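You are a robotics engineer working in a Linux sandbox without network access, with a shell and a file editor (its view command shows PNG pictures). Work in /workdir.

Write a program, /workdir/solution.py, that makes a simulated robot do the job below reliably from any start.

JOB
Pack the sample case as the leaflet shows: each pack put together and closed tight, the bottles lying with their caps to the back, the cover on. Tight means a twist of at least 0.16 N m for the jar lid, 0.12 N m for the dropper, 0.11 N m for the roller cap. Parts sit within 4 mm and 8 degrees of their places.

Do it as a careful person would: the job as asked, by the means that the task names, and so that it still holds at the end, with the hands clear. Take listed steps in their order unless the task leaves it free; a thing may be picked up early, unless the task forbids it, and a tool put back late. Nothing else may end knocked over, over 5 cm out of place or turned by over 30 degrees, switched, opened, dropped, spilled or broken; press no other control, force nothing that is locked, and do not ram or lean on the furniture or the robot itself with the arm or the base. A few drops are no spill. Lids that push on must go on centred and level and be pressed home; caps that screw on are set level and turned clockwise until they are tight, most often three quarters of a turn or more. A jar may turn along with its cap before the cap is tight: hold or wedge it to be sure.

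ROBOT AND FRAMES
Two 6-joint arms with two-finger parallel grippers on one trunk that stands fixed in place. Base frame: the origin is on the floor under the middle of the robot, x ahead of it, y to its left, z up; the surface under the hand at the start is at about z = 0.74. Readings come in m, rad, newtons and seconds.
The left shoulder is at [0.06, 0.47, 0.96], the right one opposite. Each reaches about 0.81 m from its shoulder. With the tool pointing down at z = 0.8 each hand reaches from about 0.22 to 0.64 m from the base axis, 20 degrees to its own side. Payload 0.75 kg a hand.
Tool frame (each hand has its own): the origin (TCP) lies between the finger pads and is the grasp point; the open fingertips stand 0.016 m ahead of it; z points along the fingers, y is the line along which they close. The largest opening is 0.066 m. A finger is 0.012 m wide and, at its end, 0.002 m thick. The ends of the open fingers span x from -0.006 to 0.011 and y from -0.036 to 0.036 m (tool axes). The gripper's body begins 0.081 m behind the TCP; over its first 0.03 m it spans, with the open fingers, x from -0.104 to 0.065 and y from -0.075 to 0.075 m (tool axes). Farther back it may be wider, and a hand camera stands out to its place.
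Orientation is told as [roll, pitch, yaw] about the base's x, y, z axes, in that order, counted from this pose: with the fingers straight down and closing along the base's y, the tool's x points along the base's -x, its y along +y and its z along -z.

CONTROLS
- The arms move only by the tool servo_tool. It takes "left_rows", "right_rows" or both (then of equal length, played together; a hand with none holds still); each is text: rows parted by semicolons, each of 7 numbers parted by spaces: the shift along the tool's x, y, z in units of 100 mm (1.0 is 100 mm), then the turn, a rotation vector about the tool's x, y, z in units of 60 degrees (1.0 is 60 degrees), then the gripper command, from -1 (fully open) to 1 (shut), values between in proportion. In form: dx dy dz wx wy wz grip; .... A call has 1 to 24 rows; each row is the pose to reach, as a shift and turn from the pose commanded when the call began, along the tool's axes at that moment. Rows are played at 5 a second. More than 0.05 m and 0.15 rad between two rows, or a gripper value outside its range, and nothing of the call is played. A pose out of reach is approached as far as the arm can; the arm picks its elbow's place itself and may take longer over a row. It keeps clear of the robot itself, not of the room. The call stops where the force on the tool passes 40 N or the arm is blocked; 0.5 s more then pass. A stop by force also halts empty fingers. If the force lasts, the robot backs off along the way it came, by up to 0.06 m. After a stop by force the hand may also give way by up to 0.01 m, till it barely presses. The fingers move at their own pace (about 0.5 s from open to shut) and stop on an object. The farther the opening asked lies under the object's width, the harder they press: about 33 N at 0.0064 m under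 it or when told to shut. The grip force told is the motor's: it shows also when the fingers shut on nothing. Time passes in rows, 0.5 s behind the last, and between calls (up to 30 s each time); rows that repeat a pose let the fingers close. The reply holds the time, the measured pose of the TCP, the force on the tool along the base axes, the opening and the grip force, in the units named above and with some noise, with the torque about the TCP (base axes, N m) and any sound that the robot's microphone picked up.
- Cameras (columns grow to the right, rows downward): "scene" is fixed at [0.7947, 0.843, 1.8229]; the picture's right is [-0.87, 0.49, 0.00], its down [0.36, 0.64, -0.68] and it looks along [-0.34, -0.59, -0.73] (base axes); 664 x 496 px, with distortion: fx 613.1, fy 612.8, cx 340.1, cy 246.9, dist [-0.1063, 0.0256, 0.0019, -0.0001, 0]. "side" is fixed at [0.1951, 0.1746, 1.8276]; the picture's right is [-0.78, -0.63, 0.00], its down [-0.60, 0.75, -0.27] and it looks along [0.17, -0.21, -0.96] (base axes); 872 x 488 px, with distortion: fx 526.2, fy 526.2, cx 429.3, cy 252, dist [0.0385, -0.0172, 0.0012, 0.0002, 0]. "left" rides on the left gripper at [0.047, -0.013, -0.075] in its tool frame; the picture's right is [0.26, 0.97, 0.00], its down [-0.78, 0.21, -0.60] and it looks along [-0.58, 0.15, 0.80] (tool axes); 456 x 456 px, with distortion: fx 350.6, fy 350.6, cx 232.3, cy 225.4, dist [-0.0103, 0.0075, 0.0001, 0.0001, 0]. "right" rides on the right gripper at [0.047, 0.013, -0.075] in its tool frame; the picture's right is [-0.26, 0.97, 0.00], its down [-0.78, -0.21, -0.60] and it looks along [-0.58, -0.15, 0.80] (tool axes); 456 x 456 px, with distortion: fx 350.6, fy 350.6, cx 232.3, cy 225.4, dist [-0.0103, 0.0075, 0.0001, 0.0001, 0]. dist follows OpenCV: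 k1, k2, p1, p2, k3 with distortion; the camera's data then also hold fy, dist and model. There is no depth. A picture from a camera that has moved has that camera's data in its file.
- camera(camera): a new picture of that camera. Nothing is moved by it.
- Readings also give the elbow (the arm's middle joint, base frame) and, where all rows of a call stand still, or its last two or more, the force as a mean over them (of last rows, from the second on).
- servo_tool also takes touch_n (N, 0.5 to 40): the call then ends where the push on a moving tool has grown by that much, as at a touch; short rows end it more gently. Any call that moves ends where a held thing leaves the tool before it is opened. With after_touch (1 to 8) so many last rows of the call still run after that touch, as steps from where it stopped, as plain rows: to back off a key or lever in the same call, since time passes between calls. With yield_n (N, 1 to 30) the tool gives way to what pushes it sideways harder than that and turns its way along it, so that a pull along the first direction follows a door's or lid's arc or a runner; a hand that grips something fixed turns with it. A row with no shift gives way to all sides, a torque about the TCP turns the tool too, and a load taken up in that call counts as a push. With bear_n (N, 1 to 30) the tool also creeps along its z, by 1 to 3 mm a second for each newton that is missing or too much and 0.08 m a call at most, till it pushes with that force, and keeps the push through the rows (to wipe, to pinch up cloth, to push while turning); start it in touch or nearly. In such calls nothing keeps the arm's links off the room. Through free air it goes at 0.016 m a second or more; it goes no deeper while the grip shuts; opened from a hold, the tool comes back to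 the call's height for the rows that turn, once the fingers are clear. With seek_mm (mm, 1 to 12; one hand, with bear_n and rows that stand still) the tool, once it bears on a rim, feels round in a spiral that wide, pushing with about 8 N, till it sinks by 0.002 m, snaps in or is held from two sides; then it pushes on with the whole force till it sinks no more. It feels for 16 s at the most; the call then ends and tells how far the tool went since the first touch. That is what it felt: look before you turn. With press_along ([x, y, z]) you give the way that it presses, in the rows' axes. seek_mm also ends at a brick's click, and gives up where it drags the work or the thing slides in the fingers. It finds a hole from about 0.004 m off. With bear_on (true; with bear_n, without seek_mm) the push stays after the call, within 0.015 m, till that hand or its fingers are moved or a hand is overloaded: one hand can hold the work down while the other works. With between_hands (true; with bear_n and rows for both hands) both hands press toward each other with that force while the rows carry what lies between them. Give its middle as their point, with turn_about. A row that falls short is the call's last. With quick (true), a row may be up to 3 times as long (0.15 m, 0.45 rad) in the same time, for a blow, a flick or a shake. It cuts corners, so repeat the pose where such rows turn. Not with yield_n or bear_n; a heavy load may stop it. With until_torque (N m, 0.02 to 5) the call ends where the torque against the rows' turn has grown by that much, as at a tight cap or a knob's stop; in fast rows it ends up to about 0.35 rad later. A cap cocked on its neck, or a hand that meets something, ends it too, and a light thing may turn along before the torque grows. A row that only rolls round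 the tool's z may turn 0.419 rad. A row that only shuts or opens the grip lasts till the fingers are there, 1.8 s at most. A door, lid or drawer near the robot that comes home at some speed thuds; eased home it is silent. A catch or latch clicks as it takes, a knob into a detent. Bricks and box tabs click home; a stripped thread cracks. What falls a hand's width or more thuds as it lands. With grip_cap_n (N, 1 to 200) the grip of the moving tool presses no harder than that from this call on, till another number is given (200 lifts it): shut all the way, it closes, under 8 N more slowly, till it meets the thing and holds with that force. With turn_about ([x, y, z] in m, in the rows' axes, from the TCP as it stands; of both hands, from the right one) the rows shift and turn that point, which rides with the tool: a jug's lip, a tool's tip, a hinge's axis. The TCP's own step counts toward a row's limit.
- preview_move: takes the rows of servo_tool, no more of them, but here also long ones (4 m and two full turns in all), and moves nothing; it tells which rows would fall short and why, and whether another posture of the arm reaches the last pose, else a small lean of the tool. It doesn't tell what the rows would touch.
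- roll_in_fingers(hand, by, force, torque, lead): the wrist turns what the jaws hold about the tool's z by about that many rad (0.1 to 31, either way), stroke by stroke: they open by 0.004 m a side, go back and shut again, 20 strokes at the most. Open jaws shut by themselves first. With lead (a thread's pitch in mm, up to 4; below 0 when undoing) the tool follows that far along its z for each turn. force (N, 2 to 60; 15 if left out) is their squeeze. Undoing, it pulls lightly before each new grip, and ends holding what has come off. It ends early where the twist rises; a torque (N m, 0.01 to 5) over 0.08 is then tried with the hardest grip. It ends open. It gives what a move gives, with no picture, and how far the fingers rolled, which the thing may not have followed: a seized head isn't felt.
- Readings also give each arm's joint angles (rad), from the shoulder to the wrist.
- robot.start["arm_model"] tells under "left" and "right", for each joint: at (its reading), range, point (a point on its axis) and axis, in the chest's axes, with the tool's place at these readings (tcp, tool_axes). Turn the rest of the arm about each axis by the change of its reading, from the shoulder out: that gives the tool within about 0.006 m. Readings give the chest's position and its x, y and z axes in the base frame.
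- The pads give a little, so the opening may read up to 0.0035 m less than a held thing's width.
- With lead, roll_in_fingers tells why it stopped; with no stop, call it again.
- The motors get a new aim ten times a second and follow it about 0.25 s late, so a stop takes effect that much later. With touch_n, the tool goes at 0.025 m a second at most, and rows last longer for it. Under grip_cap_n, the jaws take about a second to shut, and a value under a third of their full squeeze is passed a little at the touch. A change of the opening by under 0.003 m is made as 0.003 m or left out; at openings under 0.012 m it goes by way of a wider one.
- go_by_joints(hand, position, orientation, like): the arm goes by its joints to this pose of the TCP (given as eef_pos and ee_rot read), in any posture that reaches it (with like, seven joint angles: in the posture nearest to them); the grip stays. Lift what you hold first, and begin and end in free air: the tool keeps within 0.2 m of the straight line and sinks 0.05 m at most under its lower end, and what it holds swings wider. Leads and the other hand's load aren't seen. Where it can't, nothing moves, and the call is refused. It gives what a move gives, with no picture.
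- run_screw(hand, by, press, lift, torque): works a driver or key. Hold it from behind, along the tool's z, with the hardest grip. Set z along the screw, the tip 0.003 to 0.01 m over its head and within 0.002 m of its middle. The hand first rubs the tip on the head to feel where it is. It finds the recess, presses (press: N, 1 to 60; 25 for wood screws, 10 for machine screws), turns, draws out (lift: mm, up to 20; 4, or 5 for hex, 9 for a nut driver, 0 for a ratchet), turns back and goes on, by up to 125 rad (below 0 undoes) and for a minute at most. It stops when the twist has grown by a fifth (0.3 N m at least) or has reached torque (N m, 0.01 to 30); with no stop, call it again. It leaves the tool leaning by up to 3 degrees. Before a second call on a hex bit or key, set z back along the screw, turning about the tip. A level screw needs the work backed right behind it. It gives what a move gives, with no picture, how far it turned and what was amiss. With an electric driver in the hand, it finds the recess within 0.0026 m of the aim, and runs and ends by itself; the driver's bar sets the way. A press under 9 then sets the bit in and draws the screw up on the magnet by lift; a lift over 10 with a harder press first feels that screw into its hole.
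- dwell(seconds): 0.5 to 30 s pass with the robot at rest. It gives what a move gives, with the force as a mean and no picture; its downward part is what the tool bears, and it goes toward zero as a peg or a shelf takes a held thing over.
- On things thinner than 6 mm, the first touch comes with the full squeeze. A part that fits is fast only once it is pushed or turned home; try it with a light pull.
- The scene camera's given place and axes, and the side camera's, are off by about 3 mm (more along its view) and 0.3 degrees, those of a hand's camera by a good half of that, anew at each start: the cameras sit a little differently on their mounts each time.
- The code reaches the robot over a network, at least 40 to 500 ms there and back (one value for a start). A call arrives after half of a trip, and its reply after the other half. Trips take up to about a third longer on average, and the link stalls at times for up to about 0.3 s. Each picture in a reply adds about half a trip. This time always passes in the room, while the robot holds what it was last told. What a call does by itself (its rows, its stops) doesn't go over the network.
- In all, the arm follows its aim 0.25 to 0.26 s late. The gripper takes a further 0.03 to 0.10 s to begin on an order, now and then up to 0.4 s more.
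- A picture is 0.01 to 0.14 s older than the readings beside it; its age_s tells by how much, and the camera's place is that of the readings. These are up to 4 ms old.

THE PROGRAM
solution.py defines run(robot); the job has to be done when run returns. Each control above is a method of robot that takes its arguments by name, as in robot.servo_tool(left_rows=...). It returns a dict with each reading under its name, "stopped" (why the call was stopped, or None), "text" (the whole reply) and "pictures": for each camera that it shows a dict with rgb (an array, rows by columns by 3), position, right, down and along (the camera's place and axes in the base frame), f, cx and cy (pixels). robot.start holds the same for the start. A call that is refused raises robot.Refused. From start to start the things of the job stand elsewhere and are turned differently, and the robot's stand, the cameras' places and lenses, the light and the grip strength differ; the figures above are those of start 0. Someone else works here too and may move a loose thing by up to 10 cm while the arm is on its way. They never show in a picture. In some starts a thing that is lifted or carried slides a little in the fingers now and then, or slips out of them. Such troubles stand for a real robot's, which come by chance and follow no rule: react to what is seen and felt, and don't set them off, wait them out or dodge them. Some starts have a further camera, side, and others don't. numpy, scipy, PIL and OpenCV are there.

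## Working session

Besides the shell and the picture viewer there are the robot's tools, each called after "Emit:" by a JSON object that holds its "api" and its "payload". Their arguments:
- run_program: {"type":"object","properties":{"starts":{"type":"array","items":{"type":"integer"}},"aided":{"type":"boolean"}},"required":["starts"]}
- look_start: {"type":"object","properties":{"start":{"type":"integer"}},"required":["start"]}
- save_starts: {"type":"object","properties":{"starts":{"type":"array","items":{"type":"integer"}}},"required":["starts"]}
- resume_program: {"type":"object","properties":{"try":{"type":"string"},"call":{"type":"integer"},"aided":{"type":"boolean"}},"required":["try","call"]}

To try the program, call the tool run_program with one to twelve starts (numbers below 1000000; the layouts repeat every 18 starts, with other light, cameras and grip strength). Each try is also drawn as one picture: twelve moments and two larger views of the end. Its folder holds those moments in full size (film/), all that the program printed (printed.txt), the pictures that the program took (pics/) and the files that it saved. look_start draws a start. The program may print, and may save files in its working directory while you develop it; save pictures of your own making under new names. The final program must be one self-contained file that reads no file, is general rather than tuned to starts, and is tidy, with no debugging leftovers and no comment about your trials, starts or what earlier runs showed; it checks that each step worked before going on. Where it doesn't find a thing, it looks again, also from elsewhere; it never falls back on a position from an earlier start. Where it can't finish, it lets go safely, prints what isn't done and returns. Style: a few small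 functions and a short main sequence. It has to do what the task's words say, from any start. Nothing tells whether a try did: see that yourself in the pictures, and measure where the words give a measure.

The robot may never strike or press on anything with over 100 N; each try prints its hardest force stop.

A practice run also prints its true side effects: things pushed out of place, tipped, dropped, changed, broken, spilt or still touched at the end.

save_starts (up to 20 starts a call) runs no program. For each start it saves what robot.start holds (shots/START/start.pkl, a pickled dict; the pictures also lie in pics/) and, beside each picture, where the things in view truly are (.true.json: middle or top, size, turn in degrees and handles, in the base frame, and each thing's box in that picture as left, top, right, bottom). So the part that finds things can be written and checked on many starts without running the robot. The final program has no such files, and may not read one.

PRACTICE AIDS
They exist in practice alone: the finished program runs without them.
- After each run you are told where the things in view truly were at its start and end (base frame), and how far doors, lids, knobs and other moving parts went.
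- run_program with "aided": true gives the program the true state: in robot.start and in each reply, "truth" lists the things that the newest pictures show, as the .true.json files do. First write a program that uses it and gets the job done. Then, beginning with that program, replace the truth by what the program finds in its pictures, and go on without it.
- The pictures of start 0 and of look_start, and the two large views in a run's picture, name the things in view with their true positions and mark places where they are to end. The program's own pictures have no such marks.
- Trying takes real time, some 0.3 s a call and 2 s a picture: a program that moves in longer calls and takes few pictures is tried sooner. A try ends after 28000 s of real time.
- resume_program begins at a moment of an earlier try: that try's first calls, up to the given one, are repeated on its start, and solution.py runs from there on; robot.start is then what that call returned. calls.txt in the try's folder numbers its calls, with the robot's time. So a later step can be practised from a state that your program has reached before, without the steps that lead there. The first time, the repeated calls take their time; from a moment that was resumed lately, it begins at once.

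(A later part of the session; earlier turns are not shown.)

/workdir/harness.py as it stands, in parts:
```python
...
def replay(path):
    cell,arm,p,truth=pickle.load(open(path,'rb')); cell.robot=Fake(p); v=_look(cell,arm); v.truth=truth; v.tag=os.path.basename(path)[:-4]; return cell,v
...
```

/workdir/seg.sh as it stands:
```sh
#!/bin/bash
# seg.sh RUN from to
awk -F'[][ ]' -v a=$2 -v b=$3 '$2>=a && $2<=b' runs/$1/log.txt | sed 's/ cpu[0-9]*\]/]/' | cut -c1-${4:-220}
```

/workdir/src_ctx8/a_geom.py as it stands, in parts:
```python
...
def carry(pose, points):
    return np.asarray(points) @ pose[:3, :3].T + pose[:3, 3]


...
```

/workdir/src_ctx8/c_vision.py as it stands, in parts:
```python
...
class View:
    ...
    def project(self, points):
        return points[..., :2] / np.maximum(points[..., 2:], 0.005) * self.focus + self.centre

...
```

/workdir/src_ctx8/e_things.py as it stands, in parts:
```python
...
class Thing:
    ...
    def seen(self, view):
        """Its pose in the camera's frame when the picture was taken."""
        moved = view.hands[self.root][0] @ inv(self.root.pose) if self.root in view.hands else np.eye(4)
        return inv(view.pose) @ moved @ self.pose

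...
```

```bash
cd /workdir; ./seg.sh 042_start3 150 310 230; cat lk.py; cat off.py
```

```text
[151 302s]   adjust ('compact', [0.9, 0.2, -0.1, -0.0, -0.0, -0.2], 0.12) [150, 133, 139, 136, 134]
[151 302s]   adjust ('compact', [-0.6, -0.4, 0.2, -0.0, -0.0, -0.5], 0.57) [225, 232, 225, 210, 174]
[151 302s]   adjust ('compact', [-0.1, -0.3, 0.0, -0.0, -0.0, -0.6], 0.41) [140, 143, 138, 126, 91]
[151 302s]   adjust ('compact', [0.0, 2.0, 0.1, -0.0, 0.0, -3.2], 0.42) [223, 237, 225, 210, 177]
[151 302s]   adjust ('compact', [0.1, 1.9, 0.0, -0.0, -0.0, -3.2], 0.34) [139, 148, 133, 126, 95]
[151 302s]   adjust ('compact', [-2.7, -0.4, 0.1, -0.0, 0.0, -2.0], 0.32) [147, 145, 136, 123, 89]
[151 302s]   adjust ('compact', [2.9, -0.4, 0.0, -0.0, -0.0, -0.5], 0.4) [233, 234, 224, 208, 175]
[151 302s] found compact [13.35, 9.33] 15.441
[151 302s]     true? compact d=[-8.3, -8.9, 0.2] tilt 0/0
[151 302s]   adjust ('dropper bottle', [0.7, -0.7, -0.1, 0.0, -0.0, 2.7], 0.07) [137, 125, 88, 93, 55]
[151 302s]   adjust ('dropper bottle', [-0.2, 0.5, 0.4, -0.0, 0.0, 0.7], 0.48) [89, 145, 100, 89, 46]
[151 302s]   adjust ('dropper bottle', [-0.1, 3.6, 0.3, 0.0, 0.0, -0.5], 0.39) [90, 138, 100, 92, 48]
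[151 302s]   adjust ('dropper bottle', [-0.1, -3.2, 0.4, -0.0, 0.0, 0.7], 0.48) [93, 142, 100, 91, 45]
[151 302s]   adjust ('dropper bottle', [-1.2, 1.1, -0.1, -0.0, -0.0, -0.2], 0.06) [141, 124, 95, 86, 57]
[151 302s]   adjust ('dropper bottle', [-0.2, -1.3, -0.1, 0.0, 0.0, 1.5], 0.05) [136, 76, 111, 99, 80]
[157 312s]   adjust ('dropper bottle', [-1.8, -0.4, 0.1, -0.0, 0.0, 1.7], 0.06) [136, 121, 95, 123, 111]
[157 312s]   adjust ('dropper bottle', [-0.2, -0.3, 0.4, -0.0, 0.0, 0.3], 0.49) [116, 141, 86, 144, 104]
[157 312s]   adjust ('dropper bottle', [-0.2, 3.5, 0.4, -0.0, 0.0, 0.8], 0.46) [120, 136, 91, 135, 103]
[157 312s]   adjust ('dropper bottle', [-1.9, -3.6, 0.3, -0.0, 0.0, -0.1], 0.43) [121, 133, 86, 144, 104]
[157 312s]   adjust ('dropper bottle', [0.8, -0.7, -0.0, -0.0, -0.0, -0.2], 0.07) [134, 133, 110, 122, 122]
[157 312s]   adjust ('dropper bottle', [0.3, 1.3, -0.0, 0.0, -0.0, 1.6], 0.06) [127, 120, 118, 120, 112]
[157 312s] found dropper bottle [8.18] 9.484
[157 312s]     true? dropper bottle d=[-7.7, -8.8, 0.4] tilt 0/0
[157 312s]   adjust ('roller bottle', [-0.8, -4.3, 0.1, 0.0, -0.0, -1.3], 0.17) [40, 73, 51, 84, 75]
[157 312s]   adjust ('roller bottle', [0.9, 0.9, 0.0, 0.0, -0.0, 0.2], 0.38) [35, 75, 63, 79, 82]
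[157 312s]   adjust ('roller bottle', [-1.0, -2.7, 0.1, -0.0, -0.0, -0.1], 0.37) [41, 73, 63, 81, 83]
[157 312s]   adjust ('roller bottle', [0.9, 4.0, -0.2, 0.0, -0.0, -0.7], 0.32) [38, 75, 59, 73, 83]
[157 312s]   adjust ('roller bottle', [-0.2, -0.6, -0.0, -0.0, 0.0, 3.1], 0.11) [68, 87, 78, 86, 77]
[157 312s]   adjust ('roller bottle', [-0.4, 0.8, 0.0, -0.0, 0.0, -1.3], 0.1) [46, 76, 58, 88, 76]
[164 327s]   adjust ('roller bottle', [-1.1, 0.5, -0.1, -0.0, -0.0, 0.8], 0.08) [94, 100, 39, 71, 59]
[164 327s]   adjust ('roller bottle', [-0.2, 0.0, 0.1, -0.0, -0.0, -0.2], 0.39) [117, 88, 37, 75, 62]
[164 327s]   adjust ('roller bottle', [0.0, 3.4, -0.0, 0.0, 0.0, -0.1], 0.35) [108, 88, 37, 76, 57]
[164 327s]   adjust ('roller bottle', [-0.2, -3.9, 0.2, -0.0, -0.0, 0.1], 0.37) [109, 89, 37, 75, 61]
[164 327s]   adjust ('roller bottle', [-0.5, -1.2, -0.0, 0.0, -0.0, -1.5], 0.05) [94, 96, 38, 72, 49]
[164 327s]   adjust ('roller bottle', [-0.1, -1.1, -0.1, -0.0, -0.0, 0.1], 0.07) [90, 101, 43, 72, 70]
[164 327s] found roller bottle [5.14] 5.56
[164 327s]     true? roller bottle d=[-8.5, -10.1, 0.6] tilt 0/0
[164 327s]   adjust ('perfume bottle', [0.4, -0.6, 0.0, -0.0, -0.0, -3.2], 0.09) [114, 161, 134, 120, 130]
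[164 327s]   adjust ('perfume bottle', [0.1, -0.3, 0.2, 0.0, -0.0, -3.1], 0.16) [122, 171, 128, 123, 142]
[164 327s]   adjust ('perfume bottle', [0.1, -0.0, 0.1, 0.0, -0.0, 1.5], 0.22) [146, 181, 182, 171, 158]
[164 327s]   adjust ('perfume bottle', [-0.8, -0.5, 0.0, -0.0, -0.0, 1.7], 0.42) [150, 189, 174, 177, 160]
[164 327s]   adjust ('perfume bottle', [-1.2, -0.2, 1.7, 3.8, 8.4, -0.7], 0.12) [150, 149, 126, 129, 110]
[164 327s]   adjust ('perfume bottle', [0.1, 0.3, -2.2, 2.5, -4.8, 2.1], 0.1) [125, 193, 122, 141, 154]
[164 327s]   adjust ('perfume bottle', [-0.6, 1.3, 0.5, 0.5, -1.7, -2.1], 0.09) [135, 154, 126, 133, 141]
[164 327s]   adjust ('perfume bottle', [-0.1, 0.9, -0.9, 4.6, 6.9, 4.8], 0.12) [140, 148, 127, 119, 115]
[164 327s]   adjust ('perfume bottle', [2.9, -0.5, 0.0, -0.0, 0.0, 1.8], 0.39) [147, 190, 146, 172, 164]
[164 327s]   adjust ('perfume bottle', [-0.8, 3.1, -0.0, -0.0, -0.0, -4.5], 0.33) [150, 202, 169, 171, 162]
[164 327s]   adjust ('perfume bottle', [-1.3, 0.8, 0.2, -0.0, 0.0, 4.1], 0.18) [142, 190, 188, 178, 159]
[164 327s]   adjust ('perfume bottle', [-0.4, -1.2, 0.1, -0.0, -0.0, -3.2], 0.13) [142, 174, 193, 168, 157]
[170 343s]   adjust ('perfume bottle', [-0.2, 1.0, 0.0, -0.0, -0.0, -1.6], 0.14) [169, 152, 119, 138, 166]
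[170 343s]   adjust ('perfume bottle', [-0.6, -0.6, 0.1, 0.0, -0.0, -2.1], 0.12) [173, 159, 129, 109, 171]
[170 343s]   adjust ('perfume bottle', [0.0, -0.6, 0.1, -0.0, 0.0, 1.4], 0.16) [189, 183, 144, 181, 186]
[170 343s]   adjust ('perfume bottle', [0.4, -0.2, 0.2, 0.0, -0.0, 1.9], 0.41) [198, 193, 153, 169, 186]
[170 343s]   adjust ('perfume bottle', [0.5, -1.6, 2.5, -3.0, 5.6, 6.3], 0.11) [163, 196, 157, 144, 154]
[170 343s]   adjust ('perfume bottle', [-1.2, -0.1, -2.7, -3.9, 2.6, 1.9], 0.12) [164, 208, 163, 138, 155]
[170 343s]   adjust ('perfume bottle', [0.3, -0.6, 1.2, 0.1, -2.8, -1.1], 0.08) [135, 173, 137, 134, 147]
[170 343s]   adjust ('perfume bottle', [-0.3, 1.1, -1.5, 3.3, -2.2, 1.1], 0.13) [159, 165, 122, 117, 167]
[170 343s]   adjust ('perfume bottle', [1.8, -0.1, 0.1, 0.0, -0.0, 1.6], 0.24) [195, 196, 149, 132, 194]
[170 343s]   adjust ('perfume bottle', [-2.7, -0.0, -0.0, -0.0, 0.0, 1.4], 0.29) [193, 190, 152, 178, 190]
[170 343s]   adjust ('perfume bottle', [0.5, 0.5, 0.0, 0.0, -0.0, -4.3], 0.17) [183, 191, 147, 173, 183]
[170 343s]   adjust ('perfume bottle', [-0.2, -0.4, 0.1, 0.0, 0.0, 1.7], 0.15) [184, 189, 140, 188, 181]
[170 343s] found perfume bottle [9.38] 9.356
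[170 343s]     true? perfume bottle d=[-7.1, -8.7, 0.1] tilt 0/0
[170 343s]   adjust ('liner', [-0.8, 0.5, -0.0, -0.0, -0.0, 3.1], 0.07) [95, 81, 117, 39, 43]
[170 343s]   adjust ('liner', [0.6, 0.3, 0.1, -0.0, -0.0, 0.0], 0.9) [68, 63, 80, 33, 35]
[170 343s]   adjust ('liner', [0.6, 1.0, 0.2, -0.0, 0.0, -0.4], 0.25) [144, 139, 146, 51, 54]
[170 343s]   adjust ('liner', [-3.2, 0.3, 0.1, -0.0, -0.0, 0.0], 0.9) [70, 60, 80, 33, 36]
[170 343s]   adjust ('liner', [0.6, -3.5, 0.1, -0.0, -0.0, 0.1], 0.89) [67, 62, 79, 33, 34]
[170 343s]   adjust ('liner', [-0.6, -1.3, 0.0, 0.0, -0.0, 0.3], 0.22) [136, 133, 140, 54, 52]
[170 343s]   adjust ('liner', [1.3, 2.0, -0.2, -0.0, -0.0, -0.3], 0.15) [141, 143, 137, 51, 51]
[170 343s]   adjust ('liner', [-0.1, 0.9, -0.1, -0.0, -0.0, -1.6], 0.07) [124, 97, 92, 44, 100]
[170 343s]   adjust ('liner', [2.1, 0.1, 0.4, -0.0, 0.0, 0.2], 0.19) [91, 70, 66, 41, 73]
[170 343s]   adjust ('liner', [-0.8, -1.3, -0.1, -0.0, 0.0, -0.5], 0.08) [162, 139, 127, 92, 135]
[170 343s]   adjust ('liner', [-1.9, -0.5, 0.0, 0.0, -0.0, -0.7], 0.12) [92, 71, 67, 46, 77]
[170 343s]   adjust ('liner', [0.0, -0.2, 0.1, -0.0, -0.0, -0.7], 0.16) [81, 72, 68, 35, 78]
[170 343s]   adjust ('liner', [0.5, 0.1, -0.0, 0.0, -0.0, 0.2], 0.09) [169, 137, 127, 98, 138]
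[170 343s]   adjust ('liner', [1.0, -1.3, -0.0, 0.0, 0.0, -0.2], 0.09) [167, 140, 120, 85, 142]
[177 365s]   adjust ('liner', [0.7, 0.9, -0.0, -0.0, -0.0, 1.8], 0.07) [99, 134, 74, 43, 90]
[177 365s]   adjust ('liner', [0.1, 0.1, 0.1, -0.0, 0.0, -0.2], 0.95) [86, 91, 71, 58, 80]
[177 365s]   adjust ('liner', [0.3, -0.3, 0.4, -0.0, -0.0, -0.1], 0.31) [170, 167, 141, 133, 154]
[177 365s]   adjust ('liner', [-3.7, 0.1, 0.1, 0.0, 0.0, -0.3], 0.74) [86, 90, 69, 59, 80]
[177 365s]   adjust ('liner', [0.1, -3.9, 0.1, 0.0, 0.0, -0.2], 0.95) [91, 90, 69, 59, 73]
[177 365s]   adjust ('liner', [-1.8, -0.4, -0.0, -0.0, -0.0, -0.1], 0.22) [168, 170, 139, 133, 147]
[177 365s]   adjust ('liner', [0.4, 3.2, 0.3, -0.0, 0.0, 0.7], 0.25) [167, 168, 144, 135, 150]
[177 365s] found liner [13.35, 1.59, 0.0] 16.771
[177 365s]     true? liner d=[-5.2, -7.7, 0.1] tilt 0/0
[177 365s]   adjust ('lid', [0.1, -0.2, -0.2, 0.0, -0.0, 2.2], 0.08) [113, 103, 92, 143, 87]
[177 365s]   adjust ('lid', [-0.1, -0.2, 0.1, 0.0, -0.0, -0.1], 0.59) [102, 108, 100, 104, 92]
[177 365s]   adjust ('lid', [-0.2, -0.1, 0.1, 0.0, -0.0, 0.1], 0.37) [195, 178, 153, 161, 130]
[177 365s]   adjust ('lid', [-3.5, -2.4, -0.0, 0.0, -0.0, -0.6], 0.54) [116, 110, 91, 104, 90]
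[177 365s]   adjust ('lid', [-0.1, -4.1, 0.1, 0.0, -0.0, -0.3], 0.58) [111, 111, 92, 104, 91]
[177 365s]   adjust ('lid', [-0.0, -3.4, 0.1, -0.0, -0.0, 0.3], 0.31) [203, 170, 145, 168, 132]
[177 365s]   adjust ('lid', [-2.1, -1.5, 0.2, 0.0, -0.0, 0.9], 0.3) [214, 174, 148, 171, 128]
[177 365s]   adjust ('lid', [1.5, 0.5, -0.1, 0.0, 0.0, -3.4], 0.08) [114, 94, 80, 57]
[177 365s]   adjust ('lid', [-1.5, 0.7, -0.2, 0.0, 0.0, -4.5], 0.03) [104, 77, 70, 56]
[177 365s]   adjust ('lid', [1.3, 0.4, -0.2, -0.0, 0.0, 0.0], 0.15) [101, 93, 96, 49]
[177 365s]   adjust ('lid', [-0.4, -0.3, 0.2, -0.0, 0.0, 0.3], 0.15) [102, 89, 84, 46]
[177 365s]   adjust ('lid', [-0.3, -0.4, 0.0, -0.0, 0.0, 0.2], 0.11) [170, 128, 139, 53]
[177 365s]   adjust ('lid', [1.0, -2.1, 0.2, -0.0, 0.0, -0.7], 0.11) [164, 122, 132, 52]
[177 365s]   adjust ('lid', [1.1, -0.7, 0.2, 0.3, -6.6, -2.0], 0.18) [103, 98, 76, 52]
[177 365s]   adjust ('lid', [-0.3, -1.0, 3.4, -0.3, -3.7, -0.3], 0.18) [107, 90, 59, 54]
[177 365s]   adjust ('lid', [2.0, -1.6, 2.7, -3.2, -6.3, -1.6], 0.17) [113, 94, 76, 56]
[177 365s]   adjust ('lid', [-0.4, -1.1, 0.2, -2.8, -3.0, -0.6], 0.17) [111, 96, 63, 58]
[177 365s]   adjust ('lid', [0.3, 1.3, 0.5, -2.4, 1.9, 0.4], 0.17) [111, 94, 73, 56]
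[177 365s]   adjust ('lid', [1.7, -0.6, -1.1, 1.3, 1.3, 1.3], 0.15) [109, 84, 74, 57]
[177 365s]   adjust ('lid', [1.0, 0.6, 3.3, 5.6, -4.8, -2.3], 0.2) [105, 88, 75, 56]
[177 365s]   adjust ('lid', [-0.4, 1.0, -0.5, 1.0, 3.5, -3.3], 0.15) [102, 87, 85, 46]
[177 365s]   adjust ('lid', [0.3, 2.0, 0.0, -0.0, -0.0, 1.9], 0.07) [142, 138, 109, 131, 60]
[177 365s]   adjust ('lid', [0.0, -0.4, 0.0, 0.0, 0.0, -0.9], 0.07) [153, 159, 112, 129, 65]
[177 365s]   adjust ('lid', [2.3, -0.5, -0.1, -0.0, -0.0, -0.3], 0.01) [91, 81, 88, 91, 40]
[177 365s]   adjust ('lid', [1.2, -0.9, 0.0, 0.0, -0.0, -0.1], 0.02) [109, 84, 103, 111, 53]
[177 365s]   adjust ('lid', [-0.2, 0.8, -0.1, -0.0, -0.0, 1.0], 0.0) [132, 94, 129, 138, 48]
[177 365s]   adjust ('lid', [-0.4, 0.5, -0.1, 0.0, 0.0, 0.1], 0.02) [166, 119, 163, 144, 54]
[177 365s]   adjust ('lid', [0.3, 0.4, 1.2, 1.3, -7.8, -0.2], 0.01) [86, 77, 89, 93, 39]
[177 365s]   adjust ('lid', [0.4, -0.3, -0.0, -1.3, 3.9, -0.3], 0.05) [103, 101, 108, 109, 48]
[177 365s]   adjust ('lid', [-0.1, 0.4, -0.9, -1.3, -2.2, 0.3], 0.04) [87, 74, 95, 73, 51]
[177 365s]   adjust ('lid', [-1.0, -0.2, 1.9, 1.6, 0.2, -0.4], 0.09) [96, 99, 119, 94, 47]
[177 365s]   adjust ('lid', [-1.3, -0.2, 2.6, 1.1, 0.3, -0.6], 0.09) [105, 98, 115, 92, 47]
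[177 365s]   adjust ('lid', [-1.3, -0.3, 2.4, 2.1, 0.7, -0.1], 0.09) [108, 99, 110, 87, 48]
[177 365s]   adjust ('lid', [0.1, 0.6, 0.0, -0.0, -0.0, 3.6], 0.07) [134, 143, 109, 133, 64]
[177 365s]   adjust ('lid', [0.7, 2.1, 0.0, -0.0, -0.0, 2.2], 0.07) [142, 135, 110, 127, 67]
[177 365s]   adjust ('lid', [1.1, 0.3, -0.1, -0.0, -0.0, -0.9], 0.1) [96, 189, 144, 152, 135]
[177 365s]   adjust ('lid', [0.3, 1.1, -0.2, 0.0, -0.0, -0.1], 0.11) [64, 168, 136, 161, 142]
[177 365s]   adjust ('lid', [-0.2, 0.3, -0.3, 0.0, -0.0, 0.2], 0.01) [50, 88, 61, 71, 81]
[177 365s]   adjust ('lid', [-0.1, -1.0, -0.1, 0.0, -0.0, -0.0], 0.03) [82, 115, 96, 91, 103]
[177 365s]   adjust ('lid', [-0.3, -1.5, -0.2, 0.0, -0.0, -0.1], 0.01) [148, 150, 112, 120, 126]
[177 365s]   adjust ('lid', [-1.0, -0.6, 0.1, -0.0, -0.0, 0.2], 0.03) [151, 176, 152, 142, 157]
[177 365s]   adjust ('lid', [1.2, -0.6, -4.0, 3.5, 2.7, -0.4], 0.02) [87, 78, 66, 75, 81]
[177 365s]   adjust ('lid', [1.5, 0.2, -1.0, -0.5, 4.3, -0.3], 0.06) [97, 103, 85, 104, 99]
[177 365s]   adjust ('lid', [0.7, -3.1, -1.0, -0.7, 3.4, 0.0], 0.03) [115, 82, 75, 71, 81]
[177 365s]   adjust ('lid', [0.1, -0.4, -1.0, 0.2, 0.4, 0.0], 0.11) [107, 92, 88, 98, 97]
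[177 365s]   adjust ('lid', [1.2, -1.2, -0.1, -0.0, -0.0, -1.4], 0.1) [85, 189, 148, 157, 139]
[177 365s]   adjust ('lid', [1.3, 0.8, -0.0, -0.0, -0.0, -1.1], 0.11) [82, 163, 139, 151, 135]
[177 365s]   adjust ('lid', [0.3, 0.5, -0.1, -0.0, -0.0, -0.5], 0.1) [73, 181, 155, 162, 141]
[177 365s]   adjust ('lid', [0.4, -0.6, -0.2, 0.0, -0.0, -0.5], 0.11) [74, 178, 154, 160, 147]
[177 365s]   adjust ('lid', [0.9, 1.2, 0.0, 0.0, -0.0, 0.6], 0.09) [109, 119, 107, 77, 124]
[177 365s]   adjust ('lid', [-0.3, -1.1, -0.0, -0.0, -0.0, 0.7], 0.09) [130, 124, 120, 97, 129]
[177 365s]   adjust ('lid', [2.3, -1.0, 0.2, 0.0, 0.0, 0.6], 0.01) [61, 84, 75, 69, 71]
[177 365s]   adjust ('lid', [0.1, -1.0, 0.0, 0.0, 0.0, 0.2], 0.02) [65, 107, 87, 66, 89]
[177 365s]   adjust ('lid', [1.4, 1.3, -0.1, -0.0, 0.0, -0.4], 0.02) [120, 168, 129, 119, 105]
[177 365s]   adjust ('lid', [-0.0, -0.8, 0.0, 0.0, -0.0, -0.1], 0.02) [93, 167, 115, 93, 122]
[177 365s]   adjust ('lid', [0.2, 0.9, 3.5, 5.8, -2.3, -0.0], 0.04) [61, 106, 90, 51, 91]
[177 365s]   adjust ('lid', [1.5, 1.5, -2.0, 2.6, -4.9, -0.4], 0.05) [61, 108, 81, 47, 91]
[177 365s]   adjust ('lid', [-0.2, -0.5, 1.4, 1.5, -0.4, -0.4], 0.07) [101, 110, 96, 96, 77]
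[177 365s]   adjust ('lid', [0.8, 0.9, -3.5, 2.5, 0.5, -0.7], 0.08) [83, 107, 95, 94, 82]
[177 365s]   adjust ('lid', [-0.3, -0.2, -0.0, -0.0, -0.0, 0.1], 0.08) [146, 137, 137, 104, 122]
[177 365s]   adjust ('lid', [-0.3, 0.4, -0.0, -0.0, -0.0, -0.1], 0.07) [161, 133, 136, 108, 122]
[177 365s]   adjust ('lid', [0.8, -1.5, 0.0, 0.0, -0.0, 0.8], 0.07) [128, 136, 140, 99, 128]
[177 365s]   adjust ('lid', [0.9, 1.5, 0.1, -0.0, 0.0, 1.8], 0.09) [74, 100, 83, 60, 83]
[184 383s]   adjust ('lid', [-1.0, -0.9, -0.1, -0.0, 0.0, -1.4], 0.07) [123, 163, 125, 111, 69]
[184 383s]   adjust ('lid', [0.2, 0.3, 0.3, 0.0, -0.0, -0.2], 0.58) [133, 128, 103, 105, 99]
[184 383s]   adjust ('lid', [0.2, 0.3, 0.2, 0.0, -0.0, 0.3], 0.37) [211, 215, 192, 176, 147]
[184 383s]   adjust ('lid', [-3.6, -1.6, 0.2, 0.0, -0.0, -0.7], 0.55) [131, 130, 114, 112, 93]
[184 383s]   adjust ('lid', [4.1, 0.3, 0.3, 0.0, -0.0, -0.3], 0.56) [125, 124, 104, 109, 101]
[184 383s]   adjust ('lid', [0.3, -3.3, 0.2, 0.0, -0.0, 0.4], 0.32) [209, 208, 194, 177, 146]
[184 383s]   adjust ('lid', [-3.1, -1.1, 0.2, -0.0, -0.0, 0.3], 0.27) [211, 206, 215, 177, 155]
[184 383s] found lid [11.02, 1.5, -0.1, 0.26, -0.16] 11.462
[184 383s]     true? lid d=[-6.7, -7.8, 0.8] tilt 0/0
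[184 383s]   adjust ('roller cap', [0.4, 0.3, 0.4, -0.0, 0.0, -4.0], 0.54) [82, 53, 63, 50, 43]
[184 383s]   adjust ('roller cap', [-0.5, 1.7, -0.1, 0.0, 0.0, 0.5], 0.12) [56, 59, 65, 51, 38]
[184 383s]   adjust ('roller cap', [-0.6, 1.9, 0.1, 0.0, 0.0, 0.4], 0.12) [80, 70, 79, 67, 53]
< truncated lines 162-399 >
...just ('jar', [-0.1, -0.9, 0.0, -0.0, -0.0, -0.7], 0.01) [190, 246, 219, 136, 177]
[211 465s]   adjust ('jar', [0.2, 0.8, -0.1, 0.0, 0.0, 0.1], 0.01) [200, 229, 221, 131, 183]
[211 465s]   adjust ('jar', [0.1, -0.3, -0.6, -0.0, 4.9, 0.1], 0.02) [219, 225, 228, 121, 179]
[211 465s]   adjust ('jar', [1.2, 0.0, 0.2, 4.2, -3.0, -0.4], 0.01) [228, 181, 252, 110, 199]
[211 465s]   adjust ('jar', [-0.0, -1.3, -0.8, 1.7, -3.3, -0.5], 0.02) [227, 180, 223, 114, 184]
[211 465s]   adjust ('jar', [-1.0, -0.3, 2.1, 0.0, -0.7, 0.2], 0.03) [232, 203, 202, 96, 173]
[211 465s]   adjust ('jar', [-0.1, -0.6, 0.2, 0.0, 0.0, -2.6], 0.05) [172, 162, 215, 127, 135]
[211 465s]   adjust ('jar', [0.6, 0.9, 0.0, -0.0, -0.0, 1.5], 0.04) [162, 197, 201, 151, 146]
[211 465s]   adjust ('jar', [-0.6, 1.0, -0.0, 0.0, -0.0, -1.6], 0.04) [171, 181, 182, 140, 146]
[211 465s]   adjust ('jar', [-0.6, 2.0, 0.0, 0.0, -0.0, 0.2], 0.04) [173, 200, 155, 144, 146]
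[211 465s]   adjust ('jar', [0.7, 0.0, -0.0, -0.0, -0.0, -2.3], 0.03) [241, 217, 190, 167, 210]
[211 465s]   adjust ('jar', [0.1, -0.6, 0.0, 0.0, 0.0, -3.1], 0.03) [217, 250, 213, 107, 139]
[211 465s]   adjust ('jar', [1.0, -0.8, 0.0, 0.0, 0.0, 0.3], 0.01) [250, 245, 192, 179, 159]
[211 465s]   adjust ('jar', [-0.2, -1.3, -0.1, -0.0, -0.0, -0.3], 0.01) [220, 262, 196, 178, 151]
[211 465s]   adjust ('jar', [1.4, -0.1, 0.0, -0.0, -0.0, -0.1], 0.01) [231, 242, 173, 156, 159]
[211 465s]   adjust ('jar', [0.5, -0.8, 0.0, 0.0, 0.0, 0.3], 0.01) [242, 252, 194, 143, 137]
[211 465s]   adjust ('jar', [1.0, -0.2, 1.0, 1.4, -3.6, -0.4], 0.01) [247, 289, 218, 166, 136]
[211 465s]   adjust ('jar', [1.2, -0.2, -1.4, -3.7, -2.4, 0.4], 0.01) [223, 290, 219, 154, 123]
[211 465s]   adjust ('jar', [-0.1, -1.9, 0.8, 0.3, 1.8, 0.2], 0.02) [137, 294, 189, 155, 138]
[211 465s]   adjust ('jar', [1.0, -0.0, -2.8, -2.6, -0.5, 0.4], 0.02) [139, 267, 241, 232, 167]
[211 465s]   adjust ('jar', [0.7, 0.8, 0.1, -0.0, -0.0, 0.1], 0.03) [228, 220, 201, 143, 205]
[211 465s]   adjust ('jar', [-0.3, -0.7, 0.0, -0.0, -0.0, 0.4], 0.03) [223, 228, 192, 138, 211]
[211 465s]   adjust ('jar', [-0.2, -0.2, 0.0, 0.0, 0.0, -0.1], 0.03) [253, 218, 188, 165, 208]
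[211 465s]   adjust ('jar', [0.8, -0.2, -0.1, -0.0, -0.0, 0.3], 0.03) [192, 245, 195, 170, 203]
[211 465s]   adjust ('jar', [-1.9, 0.5, 0.1, -0.0, -0.0, 0.4], 0.04) [177, 226, 293, 172, 217]
[211 465s]   adjust ('jar', [-0.8, 2.7, -0.2, 0.0, 0.0, -0.6], 0.06) [241, 269, 309, 185, 212]
[211 465s]   adjust ('jar', [-0.1, 3.1, -0.2, 0.0, 0.0, -0.3], 0.09) [236, 261, 257, 177, 208]
[211 465s]   adjust ('jar', [-1.7, 2.8, -0.2, 0.0, 0.0, -0.1], 0.09) [249, 267, 255, 188, 200]
[211 465s]   adjust ('jar', [1.6, 2.4, -0.1, 0.0, 0.0, 0.0], 0.07) [242, 252, 284, 180, 198]
[211 465s]   adjust ('jar', [0.4, 3.4, -0.2, 0.0, 0.0, -1.1], 0.08) [229, 273, 316, 173, 200]
[211 465s]   adjust ('jar', [-1.6, 2.5, -0.2, -0.0, -0.0, 0.0], 0.05) [236, 275, 315, 197, 199]
[218 491s]   adjust ('jar', [-0.8, -0.3, 0.0, 0.0, -0.0, 0.1], 0.06) [262, 309, 234, 174, 240]
[218 491s]   adjust ('jar', [1.3, -0.4, -0.0, -0.0, 0.0, -2.6], 0.06) [268, 309, 253, 174, 227]
[218 491s]   adjust ('jar', [-0.1, 0.5, -0.0, 0.0, 0.0, -0.2], 0.11) [293, 312, 251, 189, 217]
[218 491s]   adjust ('jar', [0.2, -0.3, 0.4, -0.0, -0.0, 0.2], 0.24) [304, 324, 254, 191, 215]
[218 491s]   adjust ('jar', [0.2, -0.2, 0.3, -0.0, 0.0, -0.2], 0.15) [287, 294, 241, 195, 202]
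[218 491s]   adjust ('jar', [-0.7, -0.9, -0.1, -0.0, -0.0, -0.0], 0.14) [293, 309, 248, 198, 204]
[218 491s]   adjust ('jar', [-0.6, -0.9, 0.8, -0.5, 4.7, -0.6], 0.11) [255, 325, 265, 169, 236]
[218 491s]   adjust ('jar', [-0.5, -0.5, -1.1, -3.5, 1.3, 0.0], 0.16) [249, 327, 281, 172, 230]
[218 491s]   adjust ('jar', [0.8, 0.5, -0.9, 1.9, -3.4, 0.4], 0.12) [345, 250, 216, 223, 166]
[218 491s]   adjust ('jar', [0.3, -0.6, -2.0, -6.0, 2.5, 0.9], 0.11) [286, 323, 276, 161, 227]
[218 491s]   adjust ('jar', [-0.1, 1.3, 0.2, 0.0, 0.0, 0.8], 0.16) [303, 326, 257, 192, 215]
[218 491s]   adjust ('jar', [2.0, -0.4, -2.3, -2.9, -7.7, 0.0], 0.14) [310, 330, 262, 180, 210]
[218 491s]   adjust ('jar', [-0.3, 0.7, 3.4, 1.3, 1.6, 0.2], 0.15) [242, 323, 268, 175, 242]
[218 491s]   adjust ('jar', [1.3, -2.1, -1.8, -6.1, -1.4, 0.2], 0.15) [296, 327, 274, 160, 219]
[218 491s] found jar [2.53, -1.89, 0.4, -1.42, -1.96, -0.24] 4.871
[218 491s]     true? jar d=[-4.0, -7.5, 0.4] tilt 0/0
[228 515s]   adjust ('roller cap', [-0.5, -0.9, 0.0, -0.0, 0.0, -0.3], 0.58) [69, 81]
[228 515s]   ends roller cap [[0.72, 0.02], [0.71, 0.11]] 
[228 515s] == put_in_jar
[232 521s]   adjust ('case', [-0.3, -0.0, -0.0, -0.0, 0.0, -0.0], 0.74) [282]
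[232 521s]   adjust ('hanger', [-0.3, 0.3, 0.0, -0.0, 0.0, 0.0], 0.54) [187, 62]
[235 526s]   adjust ('lid', [-0.4, -0.4, -0.0, 0.0, -0.0, -0.0], 0.82) [55]
[235 526s]   adjust ('insert', [0.2, -0.5, 0.0, -0.0, -0.0, -0.8], 0.31) [39]
[235 526s]   adjust ('perfume bottle', [0.6, -0.4, 0.0, 0.0, 0.0, -0.2], 0.49) [162]
[239 533s]   adjust ('jar', [0.0, 0.0, 0.0, 0.0, 0.0, 0.0], 0.0) [0]
[239 533s]   adjust ('cup', [0.1, -0.4, 0.0, 0.0, -0.0, -0.0], 0.9) [123]
[239 533s]   adjust ('liner', [0.6, -0.5, 0.0, -0.0, -0.0, -0.0], 0.95) [63]
[239 533s]   adjust ('cover', [-0.1, 0.3, -0.0, 0.6, -1.0, -0.0], 0.21) [251]
[242 543s]   adjust ('jar', [0.5, -0.1, 0.0, 0.0, -0.0, 0.0], 0.52) [234]
[242 543s] grasp jar left 1.825 [0.17, 0.5, 0.23, -0.26, 1.33, -0.49]
[245 548s]   adjust ('jar', [-1.2, -0.5, 0.0, 0.0, -0.0, 0.0], 0.12) [294]
[245 548s] TROUBLE the jar is not where it was
[264 572s]   adjust ('jar', [-0.7, 0.2, -0.0, -0.0, -0.0, -0.5], 0.05) [247, 182, 228, 150, 211]
[264 572s]   adjust ('jar', [1.0, 0.6, -0.1, 0.0, 0.0, -1.2], 0.06) [243, 202, 261, 204, 203]
[264 572s]   adjust ('jar', [0.1, -1.0, 0.0, 0.0, 0.0, -0.8], 0.15) [241, 217, 291, 200, 208]
[264 572s]   adjust ('jar', [-0.2, -0.0, 0.2, 0.0, 0.0, -0.1], 0.25) [249, 220, 302, 200, 220]
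[264 572s]   adjust ('jar', [-0.3, 0.2, 0.2, -0.0, 0.0, -0.2], 0.14) [247, 216, 265, 195, 219]
[264 572s]   adjust ('jar', [-0.9, 0.2, -0.0, 0.0, 0.0, -0.1], 0.14) [254, 216, 280, 197, 229]
[264 572s]   adjust ('jar', [-1.2, -0.6, 3.3, -5.2, 5.7, 0.2], 0.17) [277, 209, 298, 197, 245]
[264 572s]   adjust ('jar', [-0.2, 1.4, -1.2, 10.1, 2.5, 0.2], 0.17) [243, 229, 294, 207, 217]
[264 572s]   adjust ('jar', [0.7, -1.9, 0.5, -9.3, -3.3, 0.4], 0.16) [306, 206, 275, 234, 280]
[264 572s]   adjust ('jar', [-0.5, -0.9, -3.6, -5.5, 5.0, -0.2], 0.14) [317, 242, 304, 236, 273]
[264 572s]   adjust ('jar', [0.1, -0.9, -2.8, -8.1, 4.2, -0.5], 0.18) [282, 223, 293, 204, 237]
[264 572s]   adjust ('jar', [-0.8, 1.0, 3.4, 5.4, 10.5, -0.3], 0.18) [254, 227, 294, 202, 215]
[264 572s]   adjust ('jar', [0.6, 0.7, 3.8, 8.9, -7.8, -0.2], 0.18) [252, 213, 289, 207, 242]
[264 572s]   adjust ('jar', [2.2, 0.1, -2.4, 0.2, -11.7, -0.0], 0.2) [264, 202, 299, 213, 244]
[264 572s]   adjust ('jar', [1.2, -0.9, 0.1, 0.0, 0.0, -0.7], 0.08) [198, 183, 158]
[264 572s]   adjust ('jar', [2.6, -0.5, -0.0, -0.0, 0.0, 2.7], 0.05) [160, 228, 166]
[264 572s]   adjust ('jar', [-0.4, -1.1, -0.0, 0.0, -0.0, -0.1], 0.04) [226, 236, 215]
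[264 572s]   adjust ('jar', [-1.5, -0.2, -0.1, 0.0, -0.0, 0.1], 0.04) [241, 245, 231]
[264 572s]   adjust ('jar', [0.4, -0.4, 0.0, -0.0, -0.0, 0.6], 0.02) [231, 234, 216]
[264 572s]   adjust ('jar', [-0.8, -1.6, -0.0, 0.0, -0.0, -0.5], 0.02) [230, 239, 223]
[264 572s]   adjust ('jar', [0.3, 0.6, -1.8, 8.8, 6.4, 0.8], 0.04) [226, 212, 199]
[264 572s]   adjust ('jar', [-0.9, -0.2, -2.1, 3.3, 5.2, -0.1], 0.03) [233, 257, 226]
[264 572s]   adjust ('jar', [-0.4, -0.1, -4.5, 8.7, 5.3, 0.8], 0.04) [199, 232, 184]
[264 572s]   adjust ('jar', [0.4, 0.3, -3.0, 2.5, 2.6, 0.2], 0.04) [208, 226, 192]
[264 572s]   adjust ('jar', [1.4, 0.0, 0.0, 0.0, 0.0, -2.4], 0.07) [196, 191, 153]
[264 572s]   adjust ('jar', [-0.4, -0.7, 0.0, 0.0, 0.0, 0.6], 0.09) [194, 185, 154]
[264 572s]   adjust ('jar', [1.0, -0.0, -1.6, 2.1, -11.8, 0.8], 0.05) [192, 216, 180]
[264 572s]   adjust ('jar', [-0.6, 1.1, -0.1, 0.0, 0.0, 0.2], 0.03) [234, 228, 214]
[264 572s]   adjust ('jar', [-0.5, -1.1, 0.0, 0.0, 0.0, -1.9], 0.1) [177, 152, 198]
[264 572s]   adjust ('jar', [-0.1, 0.6, -0.0, 0.0, 0.0, -2.7], 0.1) [189, 157, 214]
[264 572s]   adjust ('jar', [0.2, -0.6, -0.0, -0.0, -0.0, 0.0], 0.04) [226, 211, 180]
[264 572s]   adjust ('jar', [1.2, -1.1, -0.0, 0.0, -0.0, 1.0], 0.05) [246, 212, 204]
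[264 572s]   adjust ('jar', [-1.2, -1.1, 0.0, -0.0, -0.0, 0.3], 0.05) [226, 218, 179]
[264 572s]   adjust ('jar', [-0.5, -0.4, -0.0, -0.0, -0.0, -0.1], 0.05) [235, 221, 218]
[264 572s]   adjust ('jar', [-0.9, -1.6, -2.1, -7.7, 3.4, 3.0], 0.05) [209, 212, 188]
[264 572s]   adjust ('jar', [-0.3, -0.4, -1.0, -1.9, 1.0, 0.1], 0.04) [209, 205, 218]
[264 572s]   adjust ('jar', [-0.1, -0.8, 0.5, -12.6, 1.6, 1.2], 0.05) [208, 234, 244]
[264 572s]   adjust ('jar', [-0.5, -0.6, -2.8, -10.8, -4.3, 1.6], 0.05) [208, 226, 237]
[264 572s]   adjust ('jar', [0.3, -1.7, -1.3, -8.8, -3.6, 0.7], 0.04) [207, 218, 220]
[264 572s]   adjust ('jar', [-0.4, -1.5, -4.7, -8.2, -0.9, 0.3], 0.05) [208, 217, 172]
[264 572s]   adjust ('jar', [-0.4, -1.8, 0.8, -5.7, -0.9, 0.6], 0.04) [238, 252, 260]
[264 572s]   adjust ('jar', [-1.2, -1.7, -0.0, 0.0, 0.0, -2.3], 0.11) [179, 153, 218]
[264 572s]   adjust ('jar', [0.5, -0.9, 0.0, 0.0, 0.0, -1.3], 0.03) [208, 200]
[264 572s]   adjust ('jar', [-1.2, 1.4, -0.0, 0.0, 0.0, -0.1], 0.03) [198, 188]
[264 572s]   adjust ('jar', [-1.7, -0.2, -0.1, 0.0, 0.0, -0.0], 0.03) [187, 182]
[264 572s]   adjust ('jar', [-1.7, -1.1, -0.0, 0.0, 0.0, -1.4], 0.02) [214, 193]
[264 572s]   adjust ('jar', [0.5, 2.5, 0.0, 0.0, 0.0, -1.6], 0.03) [212, 192]
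[264 572s]   adjust ('jar', [1.6, -1.0, 0.1, -0.0, -0.0, 0.0], 0.02) [186, 179]
[264 572s]   adjust ('jar', [2.0, -0.3, 0.1, 0.0, -0.0, -0.2], 0.03) [196, 176]
[264 572s]   adjust ('jar', [-0.2, -0.2, -0.0, -0.0, 0.0, -0.5], 0.1) [265]
[264 572s]   adjust ('jar', [-0.3, 0.4, 0.0, -0.0, 0.0, -0.2], 0.16) [272]
[264 572s]   adjust ('jar', [-0.3, -1.1, 0.0, 0.0, -0.0, -0.1], 0.26) [243]
[264 572s]   adjust ('jar', [-2.4, -0.1, 0.0, -0.0, -0.0, 0.1], 0.13) [271]
[264 572s]   adjust ('jar', [-2.0, -1.3, 0.1, 0.0, 0.0, 0.2], 0.09) [244]
[264 572s]   adjust ('jar', [-1.9, -2.0, 0.1, 0.0, -0.0, -0.1], 0.15) [264]
[264 572s]   adjust ('jar', [0.7, 0.6, -0.0, -0.0, 0.0, -0.7], 0.13) [271]
[271 589s]   adjust ('jar', [0.8, -0.4, 0.0, -0.0, 0.0, 1.1], 0.05) [250, 269, 250, 175, 220]
[271 589s]   adjust ('jar', [-1.3, -1.0, 0.1, -0.0, -0.0, -0.4], 0.04) [218, 257, 253, 197, 270]
[271 589s]   adjust ('jar', [-0.8, 0.5, 0.0, -0.0, -0.0, -0.4], 0.11) [254, 311, 243, 211, 294]
[271 589s]   adjust ('jar', [-0.4, 0.3, 0.2, 0.0, 0.0, -0.3], 0.22) [267, 324, 250, 217, 299]
[271 589s]   adjust ('jar', [-0.2, 0.4, 0.2, 0.0, 0.0, -0.2], 0.14) [270, 297, 243, 214, 274]
[271 589s]   adjust ('jar', [-0.4, -0.8, -0.1, -0.0, 0.0, -1.1], 0.11) [283, 307, 247, 221, 283]
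[271 589s]   adjust ('jar', [-1.0, -1.8, 3.9, -7.4, 5.6, 0.5], 0.15) [298, 299, 274, 207, 306]
[271 589s]   adjust ('jar', [1.4, 1.5, -2.0, 8.2, -6.7, 0.6], 0.18) [248, 336, 254, 214, 304]
[271 589s]   adjust ('jar', [0.7, -1.6, 0.9, -7.0, -6.5, 0.3], 0.13) [299, 332, 308, 208, 262]
[271 589s]   adjust ('jar', [0.4, -0.1, -1.6, -4.0, -4.6, -0.6], 0.11) [311, 344, 318, 216, 254]
[271 589s]   adjust ('jar', [-0.4, -1.0, -2.0, -6.8, -4.9, -0.4], 0.15) [240, 337, 281, 202, 289]
[271 589s]   adjust ('jar', [-2.3, -0.4, -1.7, -6.8, 8.0, 0.3], 0.14) [308, 307, 283, 210, 304]
[271 589s]   adjust ('jar', [0.8, -0.5, 3.1, -3.7, -2.5, -0.1], 0.13) [253, 339, 278, 211, 279]
[271 589s]   adjust ('jar', [0.9, 1.5, 4.3, 7.5, -3.8, -0.2], 0.14) [252, 333, 251, 211, 299]
[277 601s]   adjust ('jar', [0.8, 1.3, 0.0, 0.0, -0.0, -3.6], 0.04) [277, 252, 222]
[277 601s]   adjust ('jar', [0.1, -0.5, -0.1, 0.0, -0.0, -0.4], 0.08) [273, 278, 248]
[277 601s]   adjust ('jar', [-1.3, -0.4, -0.2, -0.0, -0.0, 0.1], 0.29) [265, 268, 241]
[277 601s]   adjust ('jar', [2.6, -0.4, -0.1, 0.0, -0.0, -0.0], 0.28) [260, 262, 244]
[277 601s]   adjust ('jar', [-2.5, 0.2, -0.0, 0.0, 0.0, -0.2], 0.16) [250, 274, 240]
[277 601s]   adjust ('jar', [-1.4, -0.7, -0.2, -0.0, -0.0, 0.8], 0.08) [254, 279, 260]
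[277 601s]   adjust ('jar', [1.3, -0.4, -0.0, 0.0, 0.0, -0.3], 0.07) [282, 262, 238]
[277 601s] found jar [5.2, -0.22, 0.33, -1.15, 2.06] 4.486
[277 601s]     true? jar d=[-16.6, -221.7, -0.2] tilt 180/0 yaw -80/72
[277 601s] == put_in_jar
[281 611s]   adjust ('hanger', [-0.1, -0.1, 0.0, -0.0, 0.0, 0.3], 0.54) [155, 68]
[284 615s]   adjust ('case', [0.1, -0.1, -0.0, -0.0, 0.0, 0.0], 0.74) [543]
[284 615s]   adjust ('lid', [0.1, 0.1, 0.0, -0.0, -0.0, 0.0], 0.67) [57]
[284 615s]   adjust ('insert', [0.4, 0.3, 0.0, -0.0, -0.0, -0.1], 0.36) [34]
[284 615s]   adjust ('perfume bottle', [0.2, 0.2, -0.0, 0.0, 0.0, 0.4], 0.49) [182]
[288 623s]   adjust ('jar', [0.3, 0.3, -0.0, 0.0, 0.0, -0.1], 0.34) [172]
[288 623s]   adjust ('cup', [-0.5, 0.1, 0.0, 0.0, -0.0, -0.0], 0.92) [104]
[288 623s]   adjust ('liner', [0.0, 0.1, 0.0, -0.0, -0.0, 0.0], 0.95) [71]
[291 627s]   adjust ('cover', [0.3, -0.1, -0.0, 0.3, 1.0, -0.1], 0.41) [184]
[291 627s] relocate jar 0.3 None
[291 627s] grasp jar left 1.755 [-0.65, 0.34, 0.38, 0.04, 0.9, 2.47]
[295 642s]   adjust ('jar', [0.1, -0.1, -0.0, 0.0, -0.0, 0.0], 0.26) [284]
[295 642s]     true? jar d=[-16.5, -221.8, -0.2] tilt 180/0 yaw 23/72
[299 648s]   closed on jar 0.0 [-0.7, -0.8, 0.42]
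[299 648s] TROUBLE missed the jar
"""dev: python3 lk.py half scale cols RUN:tag:name ... crops round the TRUE place (or believed, if known) -> view/a.png"""
from off import *
import sys
half,k,cols=int(sys.argv[1]),float(sys.argv[2]),int(sys.argv[3]); ims=[]; labs=[]
for arg in sys.argv[4:]:
    run,tags,names=arg.split(':'); run=glob.glob(f'runs/{run}')[-1] if '*' in run else 'runs/'+run
    for tag in tags.split(','):
        cell,v=H.replay(f'{run}/looks/{int(tag):04d}.pkl'); ts=[cell[n.replace('_',' ')] for n in names.split(',')]; kn=[t for t in ts if t.known]
        at=carry(ts[0].seen(v),ts[0].shape.middle) if ts[0].known else carry(inv(v.pose),v.truth[ts[0].name]['centre']) if half else None
        ims.append(H.overlay(cell,v,kn,k,half or None,at if half else np.array([0,0,1.]))); labs.append(f"{run.split('start')[1]}:{tag}")
sheet(ims,'a',cols,1,labs)
import harness as H,pickle,time
from lib_dev import *
globals().update({k:v for k,v in H.sol.__dict__.items() if not k.startswith('__')})
def cp(path):
    cell,_=pickle.load(open('/workdir/runs/'+path,'rb'))
    for t in cell.things.values(): t.shape=SHAPES[t.name]
    return cell
def why(cell,a,T,opening,but=()):
    q=a.posture(T)
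    if q is None: return 'no posture',posture(inv(a.shoulder)@T)
    b=a.balls(q,opening); out=[]
    for shape,m,back in cell.obstacles(a,but):
        d=shape.distance(carry(back,b[:,:3]))-b[:,3]
        if d.min()<.012: out.append((H.KEY[id(shape)],round(d.min()*1000,1),int(d.argmin())))
    return q.round(2),round(ease(q),2),out
```

```bash
cd /workdir; ls runs/042_start3/looks | tr '\n' ' ' | cut -c1-900; python3 lk.py 110 2 3 042_start3:242,245,295:jar; python3 - <<EOF
from off import *
ims=[]
for t in (242,245,295):
    cell,v=H.replay(f'runs/042_start3/looks/{t:04d}.pkl')
    p=v.project(carry(cell['jar'].seen(v),cell['jar'].shape.middle)).astype(int)
    im=cv2.getRectSubPix(v.rgb,(220,220),tuple(map(float,p)))
    ims.append(cv2.resize(im,None,fx=2,fy=2,interpolation=cv2.INTER_CUBIC))
a=cv2.imread('view/a.png'); b=np.hstack(ims)[...,::-1]
b=cv2.resize(b,(a.shape[1],int(b.shape[0]*a.shape[1]/b.shape[1])))
cv2.imwrite('view/a.png',np.vstack([a,b]))
EOF
```

```text
0006.pkl 0010.pkl 0014.pkl 0018.pkl 0021.pkl 0026.pkl 0029.pkl 0032.pkl 0035.pkl 0039.pkl 0042.pkl 0045.pkl 0048.pkl 0051.pkl 0054.pkl 0058.pkl 0061.pkl 0064.pkl 0067.pkl 0070.pkl 0073.pkl 0076.pkl 0079.pkl 0082.pkl 0085.pkl 0089.pkl 0092.pkl 0095.pkl 0098.pkl 0101.pkl 0104.pkl 0107.pkl 0110.pkl 0114.pkl 0117.pkl 0120.pkl 0123.pkl 0126.pkl 0130.pkl 0134.pkl 0137.pkl 0141.pkl 0144.pkl 0147.pkl 0151.pkl 0154.pkl 0157.pkl 0160.pkl 0164.pkl 0167.pkl 0170.pkl 0174.pkl 0177.pkl 0180.pkl 0184.pkl 0188.pkl 0191.pkl 0195.pkl 0198.pkl 0201.pkl 0204.pkl 0208.pkl 0211.pkl 0215.pkl 0218.pkl 0222.pkl 0228.pkl 0232.pkl 0235.pkl 0239.pkl 0242.pkl 0245.pkl 0252.pkl 0255.pkl 0258.pkl 0261.pkl 0264.pkl 0267.pkl 0271.pkl 0274.pkl 0277.pkl 0281.pkl 0284.pkl 0288.pkl 0291.pkl 0295.pkl 0307.pkl 0310.pkl 0313.pkl 0316.pkl 0319.pkl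 0322.pkl 0325.pkl 0328.pkl 0331.pkl 0335.pkl 0338.pkl 0342.pkl 0345.pkl 0348.pkl 
```

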